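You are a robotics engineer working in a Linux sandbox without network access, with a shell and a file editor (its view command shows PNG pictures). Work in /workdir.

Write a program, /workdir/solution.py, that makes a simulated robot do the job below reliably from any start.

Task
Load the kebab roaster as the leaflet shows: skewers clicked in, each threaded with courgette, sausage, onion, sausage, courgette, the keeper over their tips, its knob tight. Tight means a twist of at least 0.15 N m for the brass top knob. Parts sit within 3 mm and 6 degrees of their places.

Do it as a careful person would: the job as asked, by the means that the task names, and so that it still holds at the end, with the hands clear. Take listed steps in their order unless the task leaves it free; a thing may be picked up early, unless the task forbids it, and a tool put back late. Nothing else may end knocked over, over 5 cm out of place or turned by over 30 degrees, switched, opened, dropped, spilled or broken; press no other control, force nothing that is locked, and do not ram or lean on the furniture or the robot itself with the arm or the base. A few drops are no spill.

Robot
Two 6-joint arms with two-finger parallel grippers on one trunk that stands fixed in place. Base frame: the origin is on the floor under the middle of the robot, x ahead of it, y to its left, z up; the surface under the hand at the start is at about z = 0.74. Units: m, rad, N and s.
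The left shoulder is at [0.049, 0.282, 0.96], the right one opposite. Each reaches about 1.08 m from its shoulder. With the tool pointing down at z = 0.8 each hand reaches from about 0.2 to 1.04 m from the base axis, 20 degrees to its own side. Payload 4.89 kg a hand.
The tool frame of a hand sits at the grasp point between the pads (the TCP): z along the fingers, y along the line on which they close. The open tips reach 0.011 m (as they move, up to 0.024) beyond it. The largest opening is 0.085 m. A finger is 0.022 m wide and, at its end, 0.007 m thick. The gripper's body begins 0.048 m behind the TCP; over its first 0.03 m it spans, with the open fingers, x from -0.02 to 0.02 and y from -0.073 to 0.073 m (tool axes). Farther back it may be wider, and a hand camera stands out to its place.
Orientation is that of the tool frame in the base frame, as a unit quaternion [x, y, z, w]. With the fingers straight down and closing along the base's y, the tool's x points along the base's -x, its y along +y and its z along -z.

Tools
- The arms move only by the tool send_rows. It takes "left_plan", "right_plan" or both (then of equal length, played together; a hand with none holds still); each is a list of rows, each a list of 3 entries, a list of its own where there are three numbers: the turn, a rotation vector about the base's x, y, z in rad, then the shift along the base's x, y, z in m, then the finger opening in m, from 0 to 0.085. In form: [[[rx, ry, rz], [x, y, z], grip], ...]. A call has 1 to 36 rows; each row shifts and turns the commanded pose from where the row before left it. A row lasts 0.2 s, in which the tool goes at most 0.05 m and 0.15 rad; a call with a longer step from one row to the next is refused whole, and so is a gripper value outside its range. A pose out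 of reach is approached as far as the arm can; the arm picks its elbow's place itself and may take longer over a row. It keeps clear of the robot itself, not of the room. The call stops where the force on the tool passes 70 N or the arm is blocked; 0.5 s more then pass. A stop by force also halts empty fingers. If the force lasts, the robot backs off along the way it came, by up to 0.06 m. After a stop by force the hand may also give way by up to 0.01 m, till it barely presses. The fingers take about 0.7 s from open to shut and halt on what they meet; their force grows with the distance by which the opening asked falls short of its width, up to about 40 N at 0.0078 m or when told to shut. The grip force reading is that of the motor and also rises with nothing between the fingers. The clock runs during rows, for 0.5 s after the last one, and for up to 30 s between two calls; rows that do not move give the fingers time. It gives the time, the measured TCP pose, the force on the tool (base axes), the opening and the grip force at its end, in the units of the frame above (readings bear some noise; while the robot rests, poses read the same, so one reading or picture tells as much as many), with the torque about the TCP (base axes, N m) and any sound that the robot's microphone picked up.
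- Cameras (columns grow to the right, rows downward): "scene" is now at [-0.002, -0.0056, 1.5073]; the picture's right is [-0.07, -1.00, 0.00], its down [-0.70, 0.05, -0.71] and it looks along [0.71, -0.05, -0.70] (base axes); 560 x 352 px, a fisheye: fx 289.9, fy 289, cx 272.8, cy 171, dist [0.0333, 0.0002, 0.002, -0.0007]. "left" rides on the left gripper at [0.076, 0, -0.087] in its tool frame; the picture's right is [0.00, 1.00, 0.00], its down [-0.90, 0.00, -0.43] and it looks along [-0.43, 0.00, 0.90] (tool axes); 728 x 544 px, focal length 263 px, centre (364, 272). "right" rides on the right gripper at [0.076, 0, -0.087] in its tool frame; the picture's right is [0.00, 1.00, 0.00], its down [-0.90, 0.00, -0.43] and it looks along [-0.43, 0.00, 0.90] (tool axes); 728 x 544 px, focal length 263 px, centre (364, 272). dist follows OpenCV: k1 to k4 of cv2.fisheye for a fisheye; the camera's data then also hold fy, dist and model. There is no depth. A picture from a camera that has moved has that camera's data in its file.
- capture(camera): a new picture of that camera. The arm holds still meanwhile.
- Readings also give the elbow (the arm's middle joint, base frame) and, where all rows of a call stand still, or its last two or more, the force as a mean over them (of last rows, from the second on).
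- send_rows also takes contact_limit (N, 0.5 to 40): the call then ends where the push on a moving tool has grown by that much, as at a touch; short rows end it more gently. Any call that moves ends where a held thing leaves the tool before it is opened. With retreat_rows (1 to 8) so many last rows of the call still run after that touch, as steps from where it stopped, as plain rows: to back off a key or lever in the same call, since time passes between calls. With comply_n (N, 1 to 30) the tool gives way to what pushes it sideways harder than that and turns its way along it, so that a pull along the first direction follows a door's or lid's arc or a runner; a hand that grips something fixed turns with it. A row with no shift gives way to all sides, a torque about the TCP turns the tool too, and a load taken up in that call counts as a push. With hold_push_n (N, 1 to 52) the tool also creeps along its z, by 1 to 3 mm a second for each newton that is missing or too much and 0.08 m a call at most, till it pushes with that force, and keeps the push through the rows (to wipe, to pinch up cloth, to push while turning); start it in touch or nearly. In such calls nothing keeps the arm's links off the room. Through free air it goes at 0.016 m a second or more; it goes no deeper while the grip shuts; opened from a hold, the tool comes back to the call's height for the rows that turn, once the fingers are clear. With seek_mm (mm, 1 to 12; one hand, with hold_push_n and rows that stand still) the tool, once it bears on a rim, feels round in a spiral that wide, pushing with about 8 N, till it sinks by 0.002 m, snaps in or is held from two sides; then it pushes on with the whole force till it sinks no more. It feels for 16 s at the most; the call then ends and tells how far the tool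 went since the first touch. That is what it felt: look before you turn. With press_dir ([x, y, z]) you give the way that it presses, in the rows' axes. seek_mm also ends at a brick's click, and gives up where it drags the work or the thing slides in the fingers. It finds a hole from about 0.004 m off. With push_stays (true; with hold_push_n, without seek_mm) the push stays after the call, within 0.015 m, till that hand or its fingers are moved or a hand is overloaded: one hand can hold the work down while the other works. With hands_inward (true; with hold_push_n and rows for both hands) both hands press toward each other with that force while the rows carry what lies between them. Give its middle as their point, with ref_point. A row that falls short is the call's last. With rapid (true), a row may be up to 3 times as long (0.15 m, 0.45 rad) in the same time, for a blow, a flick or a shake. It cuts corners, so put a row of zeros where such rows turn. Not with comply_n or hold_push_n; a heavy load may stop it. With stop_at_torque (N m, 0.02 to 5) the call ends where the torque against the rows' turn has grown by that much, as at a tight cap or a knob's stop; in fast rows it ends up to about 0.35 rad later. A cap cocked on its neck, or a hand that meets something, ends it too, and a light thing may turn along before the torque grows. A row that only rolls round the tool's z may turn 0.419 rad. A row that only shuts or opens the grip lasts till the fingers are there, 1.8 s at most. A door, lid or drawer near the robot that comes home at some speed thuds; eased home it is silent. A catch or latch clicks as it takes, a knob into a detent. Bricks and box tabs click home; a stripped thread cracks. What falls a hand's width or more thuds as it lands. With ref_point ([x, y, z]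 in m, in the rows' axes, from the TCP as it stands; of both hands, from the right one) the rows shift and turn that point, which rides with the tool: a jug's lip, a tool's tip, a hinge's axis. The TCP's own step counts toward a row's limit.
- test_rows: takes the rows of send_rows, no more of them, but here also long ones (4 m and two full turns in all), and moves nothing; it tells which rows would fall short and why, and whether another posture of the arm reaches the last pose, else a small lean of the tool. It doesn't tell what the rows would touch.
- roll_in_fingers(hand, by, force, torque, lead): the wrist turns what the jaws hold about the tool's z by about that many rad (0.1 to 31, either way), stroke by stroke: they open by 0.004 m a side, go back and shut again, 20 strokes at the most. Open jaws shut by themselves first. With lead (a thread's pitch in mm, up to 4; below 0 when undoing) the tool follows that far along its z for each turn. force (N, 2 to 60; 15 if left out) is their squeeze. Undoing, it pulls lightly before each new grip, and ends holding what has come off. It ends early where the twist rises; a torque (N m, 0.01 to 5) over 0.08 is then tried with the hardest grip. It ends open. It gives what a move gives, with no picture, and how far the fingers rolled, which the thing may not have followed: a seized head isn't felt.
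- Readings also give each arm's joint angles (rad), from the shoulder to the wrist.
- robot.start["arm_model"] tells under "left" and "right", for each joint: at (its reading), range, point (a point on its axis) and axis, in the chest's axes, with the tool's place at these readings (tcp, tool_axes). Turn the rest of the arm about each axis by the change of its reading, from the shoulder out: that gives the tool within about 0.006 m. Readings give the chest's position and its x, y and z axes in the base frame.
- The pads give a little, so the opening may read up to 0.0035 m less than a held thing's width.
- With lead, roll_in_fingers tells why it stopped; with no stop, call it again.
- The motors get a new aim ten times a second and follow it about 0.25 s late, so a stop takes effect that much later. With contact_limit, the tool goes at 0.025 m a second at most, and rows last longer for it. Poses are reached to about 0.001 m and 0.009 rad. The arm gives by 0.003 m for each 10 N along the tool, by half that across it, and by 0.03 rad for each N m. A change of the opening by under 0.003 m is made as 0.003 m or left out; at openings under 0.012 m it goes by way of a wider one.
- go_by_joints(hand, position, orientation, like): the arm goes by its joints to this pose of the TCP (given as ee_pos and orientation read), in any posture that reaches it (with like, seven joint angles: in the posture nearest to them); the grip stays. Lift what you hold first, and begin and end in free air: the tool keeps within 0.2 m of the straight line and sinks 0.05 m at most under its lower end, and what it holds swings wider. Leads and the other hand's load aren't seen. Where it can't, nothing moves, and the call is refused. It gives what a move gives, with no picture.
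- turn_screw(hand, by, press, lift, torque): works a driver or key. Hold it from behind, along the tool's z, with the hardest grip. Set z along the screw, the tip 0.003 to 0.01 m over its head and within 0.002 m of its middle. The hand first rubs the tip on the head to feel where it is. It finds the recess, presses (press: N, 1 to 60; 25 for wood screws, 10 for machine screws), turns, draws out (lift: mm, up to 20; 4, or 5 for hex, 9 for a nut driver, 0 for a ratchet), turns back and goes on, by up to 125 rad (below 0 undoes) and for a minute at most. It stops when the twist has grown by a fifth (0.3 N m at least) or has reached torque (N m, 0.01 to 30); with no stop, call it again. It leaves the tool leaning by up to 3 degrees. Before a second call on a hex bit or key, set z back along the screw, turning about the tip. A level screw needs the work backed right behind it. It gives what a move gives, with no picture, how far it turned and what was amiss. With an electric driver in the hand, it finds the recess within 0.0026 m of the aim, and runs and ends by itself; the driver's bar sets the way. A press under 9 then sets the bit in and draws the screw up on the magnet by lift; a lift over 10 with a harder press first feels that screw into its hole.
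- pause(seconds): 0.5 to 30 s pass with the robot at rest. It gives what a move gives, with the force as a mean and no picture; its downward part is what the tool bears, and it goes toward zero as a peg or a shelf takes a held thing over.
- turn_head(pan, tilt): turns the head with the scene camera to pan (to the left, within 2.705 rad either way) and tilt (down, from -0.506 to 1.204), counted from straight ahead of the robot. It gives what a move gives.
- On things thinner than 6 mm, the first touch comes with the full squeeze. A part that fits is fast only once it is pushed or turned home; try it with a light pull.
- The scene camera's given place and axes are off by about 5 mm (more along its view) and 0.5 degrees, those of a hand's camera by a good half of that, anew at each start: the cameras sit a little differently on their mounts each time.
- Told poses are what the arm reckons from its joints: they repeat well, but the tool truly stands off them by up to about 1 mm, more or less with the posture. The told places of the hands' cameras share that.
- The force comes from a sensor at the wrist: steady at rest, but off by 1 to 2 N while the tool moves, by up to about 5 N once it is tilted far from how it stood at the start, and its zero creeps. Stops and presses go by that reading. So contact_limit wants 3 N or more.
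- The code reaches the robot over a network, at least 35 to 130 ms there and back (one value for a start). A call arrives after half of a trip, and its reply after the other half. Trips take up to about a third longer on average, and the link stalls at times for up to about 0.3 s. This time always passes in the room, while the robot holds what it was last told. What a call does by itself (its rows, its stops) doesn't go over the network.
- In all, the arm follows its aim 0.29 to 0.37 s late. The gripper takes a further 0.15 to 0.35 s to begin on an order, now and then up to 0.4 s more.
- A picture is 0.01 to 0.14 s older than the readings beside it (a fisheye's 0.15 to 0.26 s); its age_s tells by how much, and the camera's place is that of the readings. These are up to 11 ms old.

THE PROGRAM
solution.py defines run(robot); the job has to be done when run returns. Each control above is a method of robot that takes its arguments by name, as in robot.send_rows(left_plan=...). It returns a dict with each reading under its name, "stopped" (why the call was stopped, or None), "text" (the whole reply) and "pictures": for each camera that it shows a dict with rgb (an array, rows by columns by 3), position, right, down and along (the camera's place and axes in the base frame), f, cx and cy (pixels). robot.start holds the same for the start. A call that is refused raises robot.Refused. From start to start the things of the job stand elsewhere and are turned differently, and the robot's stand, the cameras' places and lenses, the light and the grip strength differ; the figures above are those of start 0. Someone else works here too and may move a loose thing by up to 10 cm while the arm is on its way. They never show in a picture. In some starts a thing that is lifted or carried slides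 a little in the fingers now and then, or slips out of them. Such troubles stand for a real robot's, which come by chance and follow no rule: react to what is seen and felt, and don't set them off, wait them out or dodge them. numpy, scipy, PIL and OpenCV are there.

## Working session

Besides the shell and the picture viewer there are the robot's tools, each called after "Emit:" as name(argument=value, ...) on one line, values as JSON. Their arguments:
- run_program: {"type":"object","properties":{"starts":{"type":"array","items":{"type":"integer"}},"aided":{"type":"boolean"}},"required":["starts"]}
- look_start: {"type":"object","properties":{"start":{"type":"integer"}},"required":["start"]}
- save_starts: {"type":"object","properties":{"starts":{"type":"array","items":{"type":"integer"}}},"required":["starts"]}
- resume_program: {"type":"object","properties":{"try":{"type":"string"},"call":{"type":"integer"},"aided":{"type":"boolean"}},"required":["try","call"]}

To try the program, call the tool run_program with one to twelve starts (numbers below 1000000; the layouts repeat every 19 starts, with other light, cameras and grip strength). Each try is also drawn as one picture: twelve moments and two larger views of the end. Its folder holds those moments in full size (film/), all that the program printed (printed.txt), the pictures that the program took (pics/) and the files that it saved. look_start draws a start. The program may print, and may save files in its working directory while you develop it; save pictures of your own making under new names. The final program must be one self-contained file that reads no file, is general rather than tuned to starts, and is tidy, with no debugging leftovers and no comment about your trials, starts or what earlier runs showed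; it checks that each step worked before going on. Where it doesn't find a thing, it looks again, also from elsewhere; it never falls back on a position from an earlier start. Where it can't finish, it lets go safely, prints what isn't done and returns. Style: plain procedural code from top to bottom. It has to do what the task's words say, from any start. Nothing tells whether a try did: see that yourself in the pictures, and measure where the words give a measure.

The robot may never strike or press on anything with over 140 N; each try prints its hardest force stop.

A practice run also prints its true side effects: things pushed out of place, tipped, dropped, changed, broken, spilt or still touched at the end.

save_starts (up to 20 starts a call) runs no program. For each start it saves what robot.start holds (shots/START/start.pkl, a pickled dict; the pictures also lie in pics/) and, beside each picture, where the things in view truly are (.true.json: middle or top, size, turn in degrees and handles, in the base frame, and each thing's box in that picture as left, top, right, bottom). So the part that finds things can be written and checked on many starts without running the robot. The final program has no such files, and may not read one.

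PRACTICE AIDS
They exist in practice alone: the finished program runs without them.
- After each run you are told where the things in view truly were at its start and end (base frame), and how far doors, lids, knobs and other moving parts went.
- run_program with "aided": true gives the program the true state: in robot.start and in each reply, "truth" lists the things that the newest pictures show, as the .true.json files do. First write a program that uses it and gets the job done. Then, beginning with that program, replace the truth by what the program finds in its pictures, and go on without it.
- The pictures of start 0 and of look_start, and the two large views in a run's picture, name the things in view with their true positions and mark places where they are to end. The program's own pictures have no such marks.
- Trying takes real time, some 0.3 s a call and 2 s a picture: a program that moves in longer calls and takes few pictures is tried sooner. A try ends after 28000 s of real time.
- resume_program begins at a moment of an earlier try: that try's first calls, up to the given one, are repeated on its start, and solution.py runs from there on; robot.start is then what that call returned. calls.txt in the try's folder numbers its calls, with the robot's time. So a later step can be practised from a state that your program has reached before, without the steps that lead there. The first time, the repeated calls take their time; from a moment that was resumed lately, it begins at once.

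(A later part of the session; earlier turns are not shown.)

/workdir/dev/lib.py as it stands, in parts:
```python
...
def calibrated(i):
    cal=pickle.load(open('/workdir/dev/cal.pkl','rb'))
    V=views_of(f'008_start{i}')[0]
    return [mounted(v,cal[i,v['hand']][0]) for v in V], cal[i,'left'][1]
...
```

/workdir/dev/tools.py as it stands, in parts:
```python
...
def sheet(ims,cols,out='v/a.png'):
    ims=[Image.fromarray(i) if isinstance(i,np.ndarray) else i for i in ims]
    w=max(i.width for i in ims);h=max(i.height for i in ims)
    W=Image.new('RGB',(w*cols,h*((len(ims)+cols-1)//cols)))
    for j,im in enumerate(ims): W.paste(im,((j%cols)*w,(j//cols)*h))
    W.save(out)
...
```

```bash
cd /workdir && cat dev/lib.py dev/hook.py dev/e7.py dev/t19.py
```

```text
import sys, pickle, glob, json, time
sys.path.insert(0,'/workdir/dev')
from tools import zoom, sheet
from PIL import Image, ImageDraw
for _f in sorted(glob.glob('/workdir/src/p*.py')): exec(compile(open(_f).read(),_f,'exec'))
np.set_printoptions(precision=4, suppress=True, linewidth=200)
def views_of(run):
    L,keep=pickle.load(open(f'/workdir/runs/{run}/log.pkl','rb'))
    out=[]
    for d in L:
        d=dict(d); d['rgb']=cv2.imdecode(d.pop('png'),1); out.append(develop(d))
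    return out,keep
def truth(i):
    T={}
    for c in ['scene','left','right']:
        for t in json.load(open(f'/workdir/shots/{i%19}/pics/000_{c}.true.json'))['things']: T[(t['name'],tuple(t['centre']))]=t
    return list(T.values())
ROUGH={0:(0.7804,-0.07),1:(.694,-.024),2:(.734,.08),3:(.682,-.116),4:(.826,-.06),8:(.742,.068),13:(.79,-.108),14:(.786,.072),17:(.73,.088)}
def draw(view, items, centre=None, half=60, s=5):
    P=[outline(view,sh,po)[0] for sh,po in items]
    uv=project(view,np.vstack(P)) if P else np.zeros((0,2))
    if centre is None: centre=project(view,items[0][1][0])
    return zoom(view,centre,half,s,uv,grid=False)
def dim_step(make, d, items, reach=1.5, free=None):
    """items: (view, pose). one Gauss-Newton step on the dimensions d"""
    global in_sight, behind
    d=np.array(d,float); free=range(len(d)) if free is None else free
    sh=make(d); alts=[]
    for k in free:
        for e in (1e-7,-1e-7):
            y=d.copy(); y[k]+=e; a=make(y)
            if len(a['points'])==len(sh['points']) and len(a['flanks'])==len(sh['flanks']): break
        alts.append((a,e))
    T=[]; a0,b0=in_sight,behind
    for v,pose in items:
        P,N=outline(v,sh,pose)
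        if not len(P): continue
        in_sight=lambda v,p:np.ones(len(p),bool); behind=lambda v,p,*a:np.zeros(len(p),bool)
        A=outline(v,sh,pose)[0]; idx=np.array([np.abs(A-p).sum(1).argmin() for p in P])
        D=[(outline(v,a,pose)[0][idx]-P)/e for a,e in alts]
        in_sight,behind=a0,b0
        o,w,g=edge_terms(v,P,N,reach)
        T.append((np.stack([(x*g).sum(1) for x in D],1),o,w))
    J,o,w=map(np.concatenate,zip(*T))
    st=robust_step(J,o,w,np.zeros(J.shape[1]),np.full(J.shape[1],0.002),reach)
    d[list(free)]+=st
    return d, np.sqrt(np.average(np.minimum(o**2,1),weights=w))
def calibrated(i):
    cal=pickle.load(open('/workdir/dev/cal.pkl','rb'))
    V=views_of(f'008_start{i}')[0]
    return [mounted(v,cal[i,v['hand']][0]) for v in V], cal[i,'left'][1]
SETS=(1,2,3,4,8,13,14,17)
def rect(v,C,z=0.752,half=(0.3,0.56),cell=0.0016):
    g=plan_grid(C,half,cell,z)[::-1,::-1]
    im=sample(v['rgb'],project(v,g)); im[~in_sight(v,g.reshape(-1,3)).reshape(g.shape[:2])]=0
    return im


# ======== development hooks
import pickle, traceback
np.set_printoptions(precision=4, suppress=True, linewidth=200)
LOG = []
_look = look
def look(hand):
    v = _look(hand)
    import sys
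    f = sys._getframe(1); names = []
    while f and len(names) < 4: names.append(f.f_code.co_name); f = f.f_back
    d = {k: v[k] for k in ('hand', 'tool', 'opening', 'f', 'middle', 'eye', 'axes')}
    d['png'] = cv2.imencode('.png', v['rgb'])[1]; d['tag'] = '<'.join(names); d['time'] = state['reply']['time_s']
    d['read'] = read_pose(hand); d['id'] = len(LOG); v['id'] = len(LOG)
    LOG.append(d)
    return v
_run = run
def run(robot):
    try:
        _run(robot)
    except Exception:
        traceback.print_exc(file=__import__('sys').stdout)
    finally:
        keep = {k: v for k, v in state.items() if k in ('mount', 'roaster', 'board', 'leaflet', 'things')}
        pickle.dump((LOG, keep), open('log.pkl', 'wb'))
def run(robot):
    begin(robot)
    for hand in SIDE:
        move(hand, parking(hand))
    C = spot_roaster(); print('C', C)
    for hand, s in SIDE.items():
        stations = [(C + [-0.1, 0.33 * s, 0.26], pitched(0, 0.12)), (C + [-0.04, 0.17 * s, 0.25], pitched(0, 0.05))]
        for yaw, pitch, off in ((-0.9 * s, 0.45, 0.1), (-2.3 * s, 0, 0.03), (-0.6 * s, -0.15, 0.02), (1.2 * s, 0, 0.03)):
            stations.append((at_height(C, 0.97) + off * unit(at_height(SHOULDER[hand] - C, 0)), pitched(yaw, pitch)))
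        for st in stations:
            st = within_reach(hand, st)
            ok = move(hand, st); rest(hand); look(hand)
            if not ok: print(hand, 'short', state['reply']['text'])
        move(hand, parking(hand))
exec(open('/workdir/dev/lib.py').read())
room=pickle.load(open('dev/room.pkl','rb'))
import cProfile,pstats
pr=cProfile.Profile()
for i in SETS:
    V,r=calibrated(i); state.update(room[i]); state['things']=[]; t=time.time(); T=truth(i)
    if i==17: pr.enable()
    find_things(V)
    pr.disable()
    bad=[(th['kind'],place_of(th).round(3)) for th in state['things'] if th['kind'] in FOOD and min(np.linalg.norm(place_of(th)-t['centre']) for t in T if th['kind'][:5] in t['name'])>0.005]
    print(i,'%.1fs'%(time.time()-t),{k:missing(k) for k in NEEDED if missing(k)},'bad',bad)
pstats.Stats(pr).sort_stats('tottime').print_stats(8)
```

View /workdir/start0/pics/000_scene.png

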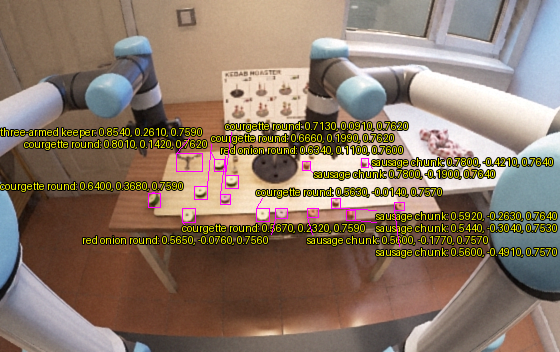

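```bash
cd /workdir && cat dev/tools.py; cat dev/e4.py dev/e3.py; cat runs/005_start0/printed.txt | head -80; ls runs/005_start0 runs/005_start0/film; cat shots/8/pics/000_scene.true.json | head -50
```

```text
import numpy as np, json, cv2
from PIL import Image, ImageDraw
np.set_printoptions(precision=4, suppress=True, linewidth=200)
def load(path):
    path=path.replace('.png','')
    d=json.load(open(path+'.json'))
    for k in ('position','right','down','along'): d[k]=np.array(d[k],float)
    d['rgb']=np.array(Image.open(path+'.png').convert('RGB'))
    return d
def proj(c,P):
    P=np.asarray(P,float)-c['position']; z=P@c['along']
    return np.stack([c['cx']+c['f']*(P@c['right'])/z, c['cy']+c['f']*(P@c['down'])/z],-1)
def ray(c,uv):
    uv=np.asarray(uv,float)
    d=c['along']+((uv[...,0:1]-c['cx'])/c['f'])*c['right']+((uv[...,1:2]-c['cy'])/c['f'])*c['down']
    return d/np.linalg.norm(d,axis=-1,keepdims=True)
def onz(c,uv,z):
    d=ray(c,uv); return c['position']+d*((z-c['position'][2])/d[...,2:3])
def tri(obs):
    A=np.zeros((3,3));b=np.zeros(3)
    for c,uv in obs:
        d=ray(c,uv);M=np.eye(3)-np.outer(d,d);A+=M;b+=M@c['position']
    P=np.linalg.solve(A,b)
    return P,[np.round(proj(c,P)-uv,1) for c,uv in obs]
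def zoom(c,centre,half,s,marks=None,grid=True):
    u,v=int(centre[0]),int(centre[1])
    im=Image.fromarray(c['rgb']).crop((u-half,v-half,u+half,v+half)).resize((2*half*s,2*half*s),Image.BICUBIC)
    D=ImageDraw.Draw(im)
    if grid:
        for k in range(((u-half)//10+1)*10,u+half,10): D.line([((k+.5-u+half)*s,0),((k+.5-u+half)*s,6)],fill=(255,0,0)); D.text(((k-u+half)*s-8,7),str(k),fill=(255,0,0))
        for k in range(((v-half)//10+1)*10,v+half,10): D.line([(0,(k+.5-v+half)*s),(6,(k+.5-v+half)*s)],fill=(255,0,0)); D.text((8,(k-v+half)*s-3),str(k),fill=(255,0,0))
    if marks is not None:
        for m in np.reshape(marks,(-1,2)):
            x,y=(m[0]+.5-u+half)*s,(m[1]+.5-v+half)*s; D.ellipse([x-1,y-1,x+1,y+1],fill=(0,255,255))
    return im
def sheet(ims,cols,out='v/a.png'):
    ims=[Image.fromarray(i) if isinstance(i,np.ndarray) else i for i in ims]
    w=max(i.width for i in ims);h=max(i.height for i in ims)
    W=Image.new('RGB',(w*cols,h*((len(ims)+cols-1)//cols)))
    for j,im in enumerate(ims): W.paste(im,((j%cols)*w,(j//cols)*h))
    W.save(out)
def circ(c,r,n=48):
    a=np.linspace(0,2*np.pi,n,endpoint=False); return np.asarray(c)+r*np.stack([np.cos(a),np.sin(a),0*a],1)
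def run(robot):
    begin(robot)
    C = np.array([0.7804, -0.07, 0.])
    h = 'right'
    move('left', [0.4, 0.6, 1.1], down(0))
    for K, a, yaw in (([0.8355, -0.2196, 0], -np.pi / 3, 2.09), ([0.8355, 0.0797, 0], np.pi / 3, -2.09), ([0.7704, 0.0798, 0], np.pi, 0)):
        K = np.array(K)
        move(h, K + [0, 0, 0.96], down(0), grip=0.03)
        move(h, K + [0, 0, 0.96], down(yaw))
        move(h, K + [0, 0, 0.852], down(yaw)); say(h, 'down')
        grip(h, 0); say(h, 'shut')
        rel(h, [0, 0, 0.05], 4)
        T = C + 0.048 * np.array([np.cos(a), np.sin(a), 0])
        move(h, T + [0, 0, 0.90]); move(h, T + [0, 0, 0.872]); say(h, 'over'); shot(h, 'over')
        rel(h, [0, 0, -0.02], 10, contact_limit=5); say(h, 'touch')
        if yaw > 0:
            for i in range(18):
                r = rel(h, [0, 0, -0.002], 1); say(h, 'push')
                if r[h + '_wrist_force'][2] > 48: break
            rel(h, [0, 0, 0.014], 2); say(h, 'ease')
        else:
            r = still(h, 8, hold_push_n=50); say(h, 'hold'); S['cmd'][h] = pose(h)
            r = still(h, 2); say(h, 'rest')
        shot(h, 'pushed')
        rel(h, [0, 0, 0.002], 2); say(h, 'pull')
        grip(h, 0.03); say(h, 'open')
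        rel(h, [0, 0, 0.1], 4); say(h, 'up')
    shot(h, 'after')
    move(h, [0.66, -0.127, 0.96], down(0), grip=0.06)
    move(h, [0.66, -0.127, 0.80], down(0)); shot(h, 'knob')
    move(h, [0.647, -0.127, 0.96], down(0))
    move(h, [0.647, -0.09, 0.96], down(1.57, 0.5))
    move(h, [0.647, -0.14, 0.80], down(1.57, 0.5)); shot(h, 'knob')
    move(h, [0.647, -0.17, 0.79], down(1.57, 0.7)); shot(h, 'knob')
    move(h, [0.647, -0.14, 0.96], down(0))
    move(h, [0.845, 0.274, 0.96], down(0))
    move(h, [0.865, 0.274, 0.82], down(0)); shot(h, 'keeper')
    move(h, [0.845, 0.274, 0.82], down(1.57)); shot(h, 'keeper')
    move(h, [0.845, 0.274, 0.82], down(0.))
    move(h, [0.81, 0.274, 0.80], down(0., 0.5)); shot(h, 'keeper')
    move(h, [0.845, 0.274, 0.85], down(0.))
    dump()
def run(robot):
    begin(robot)
    C = np.array([0.7804, -0.07, 0.])
    h = 'right'
    move('left', [0.5, 0.45, 1.05], down(0))
    K = np.array([0.8355, -0.2196, 0])
    move(h, K + [0, 0, 0.94], down(0), grip=0.03); say(h, 'above')
    for i in range(3): still(h); say(h, 'still')
    for i in range(4): rel(h, [0.0003, 0, 0]); say(h, 'x+.3')
    for i in range(4): rel(h, [0, -0.0003, 0]); say(h, 'y-.3')
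    for i in range(3): move(h, K + [0, 0, 0.94], down(0)); say(h, 'fix')
    shot(h, 'above')
    move(h, K + [0, 0, 0.875], down(0)); say(h, 'down')
    move(h, K + [0, 0, 0.875], down(0)); say(h, 'down'); shot(h, 'around')
    grip(h, 0); say(h, 'shut'); still(h, 3); say(h, 'shut'); shot(h, 'shut')
    rel(h, [0, 0, 0.01], 2); say(h, 'lift')
    rel(h, [0, 0, 0.04], 4); say(h, 'lift'); shot(h, 'lifted')
    a = -np.pi / 3
    T = C + 0.048 * np.array([np.cos(a), np.sin(a), 0])
    move(h, T + [0, 0, 0.93], down(0)); say(h, 'over')
    move(h, T + [0, 0, 0.895], down(0)); say(h, 'over')
    move(h, T + [0, 0, 0.895], down(0)); say(h, 'over'); shot(h, 'over')
    rel(h, [0, 0, -0.02], 10, contact_limit=5); say(h, 'touch'); still(h, 3); say(h, 'rest'); shot(h, 'touch')
    for i in range(8):
        r = rel(h, [0, 0, -0.002], 1); say(h, 'push')
        if r[h + '_wrist_force'][2] > 45: break
    shot(h, 'pushed')
    rel(h, [0, 0, 0.006], 2); say(h, 'ease')
    grip(h, 0.03); say(h, 'open')
    rel(h, [0, 0, 0.08], 4); say(h, 'up'); shot(h, 'after')
    P = np.array([0.7803, -0.1897, 0])
    move(h, P + [0, 0, 0.96], down(np.pi / 2), grip=0.045)
    move(h, P + [0, 0, 0.84], down(np.pi / 2)); shot(h, 'pre')
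    move(h, P + [0, 0, 0.780], down(np.pi / 2)); move(h, P + [0, 0, 0.780], down(np.pi / 2)); say(h, 'at')
    for w in (0.03, 0.026, 0.023):
        grip(h, w); still(h); say(h, 'grip %s' % w)
    shot(h, 'held')
    rel(h, [0, 0, 0.17], 6); say(h, 'up'); shot(h, 'held up')
    move(h, T + [0, 0, 0.95], down(2.09)); move(h, T + [0, 0, 0.93], down(2.09)); move(h, T + [0, 0, 0.93], down(2.09)); say(h, 'over'); shot(h, 'over')
    for i in range(5):
        r = rel(h, [0, 0, -0.015], 5, contact_limit=4); say(h, 'down')
        if r['stopped']: break
    shot(h, 'down')
    grip(h, 0.04); say(h, 'open'); still(h, 3); say(h, 'open')
    rel(h, [0, 0, 0.1], 4); say(h, 'up'); shot(h, 'after')
    dump()
down t 10.5 [0.8349, -0.2206, 0.8519] [0.865, -0.502, 0.0, 0.001] F [-0.1, -0.2, -0.2] T [0.03, 0.0, 0.0] open 0.0297 0.1 | []
shut t 12.0 [0.8348, -0.2206, 0.8517] [0.865, -0.502, 0.0, 0.001] F [-0.1, -0.3, -0.2] T [0.06, -0.01, 0.0] open 0.0048 37.2 | []
over t 15.9 [0.8043, -0.1122, 0.8719] [0.865, -0.502, 0.0, -0.002] F [-0.4, -0.2, 0.1] T [-0.01, 0.03, 0.01] open 0.0048 36.7 | []
touch t 18.0 [0.804, -0.1119, 0.861] [0.865, -0.502, 0.0, -0.002] F [0.3, -0.2, 0.4] T [0.03, -0.01, 0.02] open 0.0048 37.1 | ["stopped in row 7 (right hand): the force on the tool changed by as much as was asked; the commanded pose now lies on the row's line, as far along as the tool got"]
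push t 19.1 [0.8041, -0.1118, 0.861] [0.865, -0.502, 0.0, -0.001] F [-0.6, -0.1, 3.7] T [-0.03, 0.04, 0.01] open 0.0048 36.3 | []
push t 20.0 [0.8043, -0.1118, 0.8609] [0.865, -0.502, 0.0, -0.001] F [-1.0, -1.0, 7.4] T [0.04, 0.07, 0.02] open 0.0048 37.4 | []
push t 21.1 [0.8045, -0.1118, 0.8609] [0.865, -0.502, 0.0, -0.001] F [-2.2, -0.8, 11.3] T [-0.06, 0.11, 0.02] open 0.0048 37.0 | []
push t 22.0 [0.8046, -0.1119, 0.861] [0.865, -0.502, 0.0, -0.001] F [-2.7, -1.2, 15.0] T [-0.03, 0.23, 0.02] open 0.0048 36.8 | []
push t 22.9 [0.8048, -0.1119, 0.8608] [0.865, -0.502, 0.0, -0.001] F [-3.4, -1.5, 18.5] T [-0.1, 0.23, 0.02] open 0.0048 36.6 | []
push t 23.8 [0.8047, -0.1118, 0.8588] [0.865, -0.502, 0.0, -0.001] F [-2.3, -1.2, 18.0] T [-0.12, 0.25, 0.01] open 0.0048 36.7 | []
push t 24.7 [0.8045, -0.1121, 0.8572] [0.865, -0.502, 0.002, -0.002] F [-1.8, -1.2, 18.8] T [-0.12, 0.17, 0.01] open 0.0048 37.2 | []
push t 25.6 [0.8045, -0.1118, 0.856] [0.865, -0.502, 0.002, -0.001] F [-5.2, -1.3, 20.8] T [-0.24, 0.19, 0.0] open 0.0048 37.0 | ['heard: snap']
push t 26.5 [0.8045, -0.1118, 0.8559] [0.865, -0.502, 0.002, -0.001] F [-5.6, -1.4, 24.4] T [-0.24, 0.28, 0.01] open 0.0048 37.1 | []
push t 27.4 [0.8046, -0.1118, 0.8559] [0.865, -0.502, 0.002, -0.001] F [-6.9, -1.9, 28.1] T [-0.21, 0.26, 0.0] open 0.0048 37.5 | []
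push t 28.3 [0.8046, -0.1118, 0.8558] [0.865, -0.502, 0.002, -0.001] F [-7.3, -2.0, 31.8] T [-0.25, 0.37, 0.0] open 0.0048 37.3 | []
push t 29.3 [0.8047, -0.1117, 0.8557] [0.865, -0.502, 0.002, -0.001] F [-8.4, -2.3, 35.6] T [-0.26, 0.36, 0.01] open 0.0048 37.1 | []
push t 30.2 [0.8047, -0.1117, 0.8557] [0.865, -0.502, 0.002, -0.001] F [-9.4, -2.2, 39.4] T [-0.32, 0.39, 0.0] open 0.0048 36.5 | []
push t 31.1 [0.8048, -0.1117, 0.8556] [0.865, -0.502, 0.002, -0.001] F [-10.2, -2.9, 42.9] T [-0.29, 0.44, 0.01] open 0.0048 37.1 | []
push t 32.0 [0.8048, -0.1117, 0.8555] [0.865, -0.502, 0.002, -0.001] F [-7.4, -2.8, 46.4] T [-0.29, 0.56, 0.01] open 0.0048 37.7 | []
push t 32.9 [0.8049, -0.1117, 0.8555] [0.865, -0.502, 0.002, -0.001] F [-8.1, -3.1, 48.0] T [-0.28, 0.54, 0.01] open 0.0048 37.3 | []
push t 33.9 [0.8049, -0.1116, 0.8555] [0.865, -0.502, 0.002, -0.001] F [-8.7, -3.4, 51.6] T [-0.28, 0.61, 0.03] open 0.0048 37.1 | []
ease t 35.0 [0.8049, -0.1117, 0.8555] [0.865, -0.502, 0.003, -0.001] F [-3.8, -1.6, 27.8] T [-0.22, 0.29, 0.01] open 0.0048 37.2 | []
pull t 36.1 [0.8049, -0.1117, 0.8555] [0.865, -0.502, 0.003, -0.001] F [-2.8, -1.0, 24.1] T [-0.26, 0.24, 0.01] open 0.0048 36.9 | []
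open t 38.5 [0.8049, -0.1117, 0.8561] [0.865, -0.502, 0.002, -0.001] F [-0.1, 0.6, 0.8] T [-0.08, 0.01, -0.01] open 0.03 0.0 | []
up t 40.0 [0.8041, -0.1117, 0.9428] [0.865, -0.502, 0.0, 0.0] F [0.0, 0.2, -1.0] T [-0.04, 0.0, -0.03] open 0.03 0.1 | []
down t 49.0 [0.8272, 0.0344, 0.8477] [0.718, 0.696, -0.001, 0.002] F [-0.2, 0.0, 0.1] T [0.01, -0.01, 0.0] open 0.03 0.1 | []
shut t 50.5 [0.8272, 0.0344, 0.8475] [0.718, 0.696, 0.0, 0.002] F [-0.2, 0.0, -0.1] T [0.01, -0.02, 0.0] open 0.0 31.8 | []
over t 54.2 [0.7951, -0.0741, 0.8984] [0.719, 0.695, -0.006, 0.003] F [-11.1, -3.0, 55.8] T [-0.55, 1.1, -0.07] open 0.0 32.3 | []
touch t 55.7 [0.7964, -0.0741, 0.8983] [0.719, 0.695, -0.014, 0.001] F [-1.2, 3.1, 4.8] T [-0.18, 0.09, -0.07] open 0.0 32.0 | ["stopped in row 3 (right hand): the force on the tool changed by as much as was asked; the commanded pose now lies on the row's line, as far along as the tool got"]
hold t 58.0 [0.7963, -0.0743, 0.8981] [0.719, 0.695, -0.017, 0.002] F [-3.3, 1.1, 50.6] T [-0.52, 1.2, -0.06] open 0.0 32.7 | []
rest t 59.1 [0.7963, -0.0743, 0.8981] [0.719, 0.695, -0.017, 0.002] F [-3.4, 1.2, 51.2] T [-0.55, 1.16, -0.07] open 0.0 32.1 | []
pull t 60.3 [0.7968, -0.0744, 0.898] [0.719, 0.694, -0.018, 0.002] F [-0.2, 1.7, 45.2] T [-0.46, 1.1, -0.06] open 0.0 32.5 | []
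open t 62.7 [0.7967, -0.072, 0.8978] [0.722, 0.692, -0.022, -0.001] F [0.7, 7.8, -0.1] T [0.11, 0.02, -0.23] open 0.03 0.0 | []
up t 64.2 [0.796, -0.0747, 0.9726] [0.719, 0.695, -0.012, 0.003] F [-0.3, 0.1, -0.9] T [0.0, -0.02, -0.02] open 0.03 0.0 | []
down t 69.7 [0.7725, 0.082, 0.8475] [-0.001, 1.0, 0.009, 0.005] F [-1.8, -0.5, 40.4] T [-0.03, -0.09, -0.01] open 0.03 0.1 | []
shut t 71.2 [0.7723, 0.0798, 0.8473] [0.0, 1.0, 0.002, 0.006] F [-2.3, -5.1, 40.1] T [-0.45, -0.07, -0.01] open 0.0048 37.0 | []
over t 76.1 [0.7328, -0.0684, 0.8545] [-0.001, 1.0, 0.003, -0.004] F [-2.6, -1.4, 19.5] T [-0.14, 0.27, 0.01] open 0.0048 36.0 | []
touch t 77.3 [0.7331, -0.0683, 0.8547] [-0.001, 1.0, 0.003, -0.006] F [-0.3, -0.2, 0.8] T [0.01, -0.05, 0.02] open 0.0048 36.8 | ["stopped in row 3 (right hand): the force on the tool changed by as much as was asked; the commanded pose now lies on the row's line, as far along as the tool got"]
hold t 79.6 [0.7338, -0.0676, 0.8542] [-0.001, 1.0, 0.001, -0.006] F [-5.3, -4.0, 49.8] T [-0.35, 0.68, 0.03] open 0.0048 37.3 | []
rest t 80.7 [0.7339, -0.0683, 0.8541] [-0.001, 1.0, 0.004, -0.005] F [-4.8, -3.0, 49.9] T [-0.23, 0.61, 0.02] open 0.0048 36.9 | []
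pull t 81.9 [0.7343, -0.0681, 0.8542] [-0.001, 1.0, 0.003, -0.005] F [-4.7, -3.6, 45.9] T [-0.23, 0.61, 0.03] open 0.0048 36.6 | []
open t 85.2 [0.7348, -0.0692, 0.8549] [-0.001, 1.0, 0.003, -0.009] F [-0.1, -0.2, 1.5] T [0.04, -0.02, 0.0] open 0.03 0.1 | []
up t 86.7 [0.7316, -0.0691, 0.9303] [-0.001, 1.0, 0.005, -0.005] F [-0.3, -0.3, -0.5] T [0.04, -0.02, -0.02] open 0.03 0.0 | []
runs/005_start0:
calls.txt
film
film.png
log.pkl
pics
printed.txt
solution.py

runs/005_start0/film:
00_0s.png
01_10s.png
02_21s.png
03_27s.png
04_38s.png
05_49s.png
06_60s.png
07_73s.png
08_85s.png
09_92s.png
10_104s.png
11_115s.png
{"time_s": 0.0, "things": [{"name": "courgette round", "centre": [0.603, 0.458, 0.762], "size": [0.042, 0.042, 0.02], "yaw": -8.0, "tilt": 0, "foot_top_z": [0.752, 0.772], "box": [139, 133, 152, 147]}, {"name": "courgette round", "centre": [0.667, 0.253, 0.762], "size": [0.042, 0.042, 0.02], "yaw": 173.0, "tilt": 0, "foot_top_z": [0.752, 0.772], "box": [197, 118, 210, 131]}, {"name": "courgette round", "centre": [0.554, 0.05, 0.762], "size": [0.042, 0.042, 0.02], "yaw": 112.0, "tilt": 0, "foot_top_z": [0.752, 0.772], "box": [253, 143, 268, 157]}, {"name": "sausage chunk", "centre": [0.776, -0.305, 0.764], "size": [0.027, 0.027, 0.024], "yaw": -50.0, "tilt": 0, "foot_top_z": [0.752, 0.776], "box": [353, 99, 362, 109]}, {"name": "sausage chunk", "centre": [0.765, -0.157, 0.764], "size": [0.027, 0.027, 0.024], "yaw": -142.0, "tilt": 0, "foot_top_z": [0.752, 0.776], "box": [315, 100, 323, 109]}, {"name": "sausage chunk", "centre": [0.594, -0.084, 0.764], "size": [0.027, 0.027, 0.024], "yaw": -55.0, "tilt": 0, "foot_top_z": [0.752, 0.776], "box": [297, 135, 306, 145]}, {"name": "red onion round", "centre": [0.84, -0.165, 0.76], "size": [0.036, 0.036, 0.017], "yaw": -153.0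, "tilt": 0, "foot_top_z": [0.752, 0.769], "box": [314, 87, 324, 97]}, {"name": "red onion round", "centre": [0.738, -0.087, 0.76], "size": [0.036, 0.036, 0.017], "yaw": 80.0, "tilt": 0, "foot_top_z": [0.752, 0.769], "box": [296, 105, 306, 115]}, {"name": "red onion round", "centre": [0.577, 0.205, 0.76], "size": [0.036, 0.036, 0.017], "yaw": -48.0, "tilt": 0, "foot_top_z": [0.752, 0.769], "box": [208, 139, 219, 151]}, {"name": "sausage chunk", "centre": [0.664, -0.116, 0.764], "size": [0.027, 0.027, 0.024], "yaw": -29.0, "tilt": 0, "foot_top_z": [0.752, 0.776], "box": [306, 120, 314, 130]}, {"name": "sausage chunk", "centre": [0.876, 0.023, 0.754], "size": [0.027, 0.027, 0.024], "yaw": 90.0, "tilt": 90, "foot_top_z": [0.737, 0.77], "box": [266, 83, 274, 92]}, {"name": "sausage chunk", "centre": [0.552, -0.379, 0.753], "size": [0.027, 0.027, 0.024], "yaw": 1.0, "tilt": 90, "foot_top_z": [0.737, 0.77], "box": [384, 149, 394, 158]}, {"name": "courgette round", "centre": [0.708, 0.496, 0.762], "size": [0.042, 0.042, 0.02], "yaw": 37.0, "tilt": 0, "foot_top_z": [0.752, 0.772], "box": [137, 113, 150, 124]}, {"name": "courgette round", "centre": [0.587, 0.309, 0.762], "size": [0.042, 0.042, 0.02], "yaw": 160.0, "tilt": 0, "foot_top_z": [0.752, 0.772], "box": [178, 136, 191, 150]}, {"name": "courgette round", "centre": [0.837, 0.214, 0.762], "size": [0.042, 0.042, 0.02], "yaw": 54.0, "tilt": 0, "foot_top_z": [0.752, 0.772], "box": [215, 87, 226, 98]}, {"name": "three-armed keeper", "centre": [0.694, 0.389, 0.759], "size": [0.101, 0.091, 0.014], "yaw": 175.0, "tilt": 0, "foot_top_z": [0.752, 0.766], "box": [157, 112, 185, 133]}]}
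```

```bash
cd /workdir && cat > dev/v1.py <<'E'
exec(open('/workdir/dev/lib.py').read())
V,r=calibrated(8)
sheet([V[k]['rgb'] for k in (0,2,3,7)],2)
E
python3 dev/v1.py
```

```text
(no output)
```

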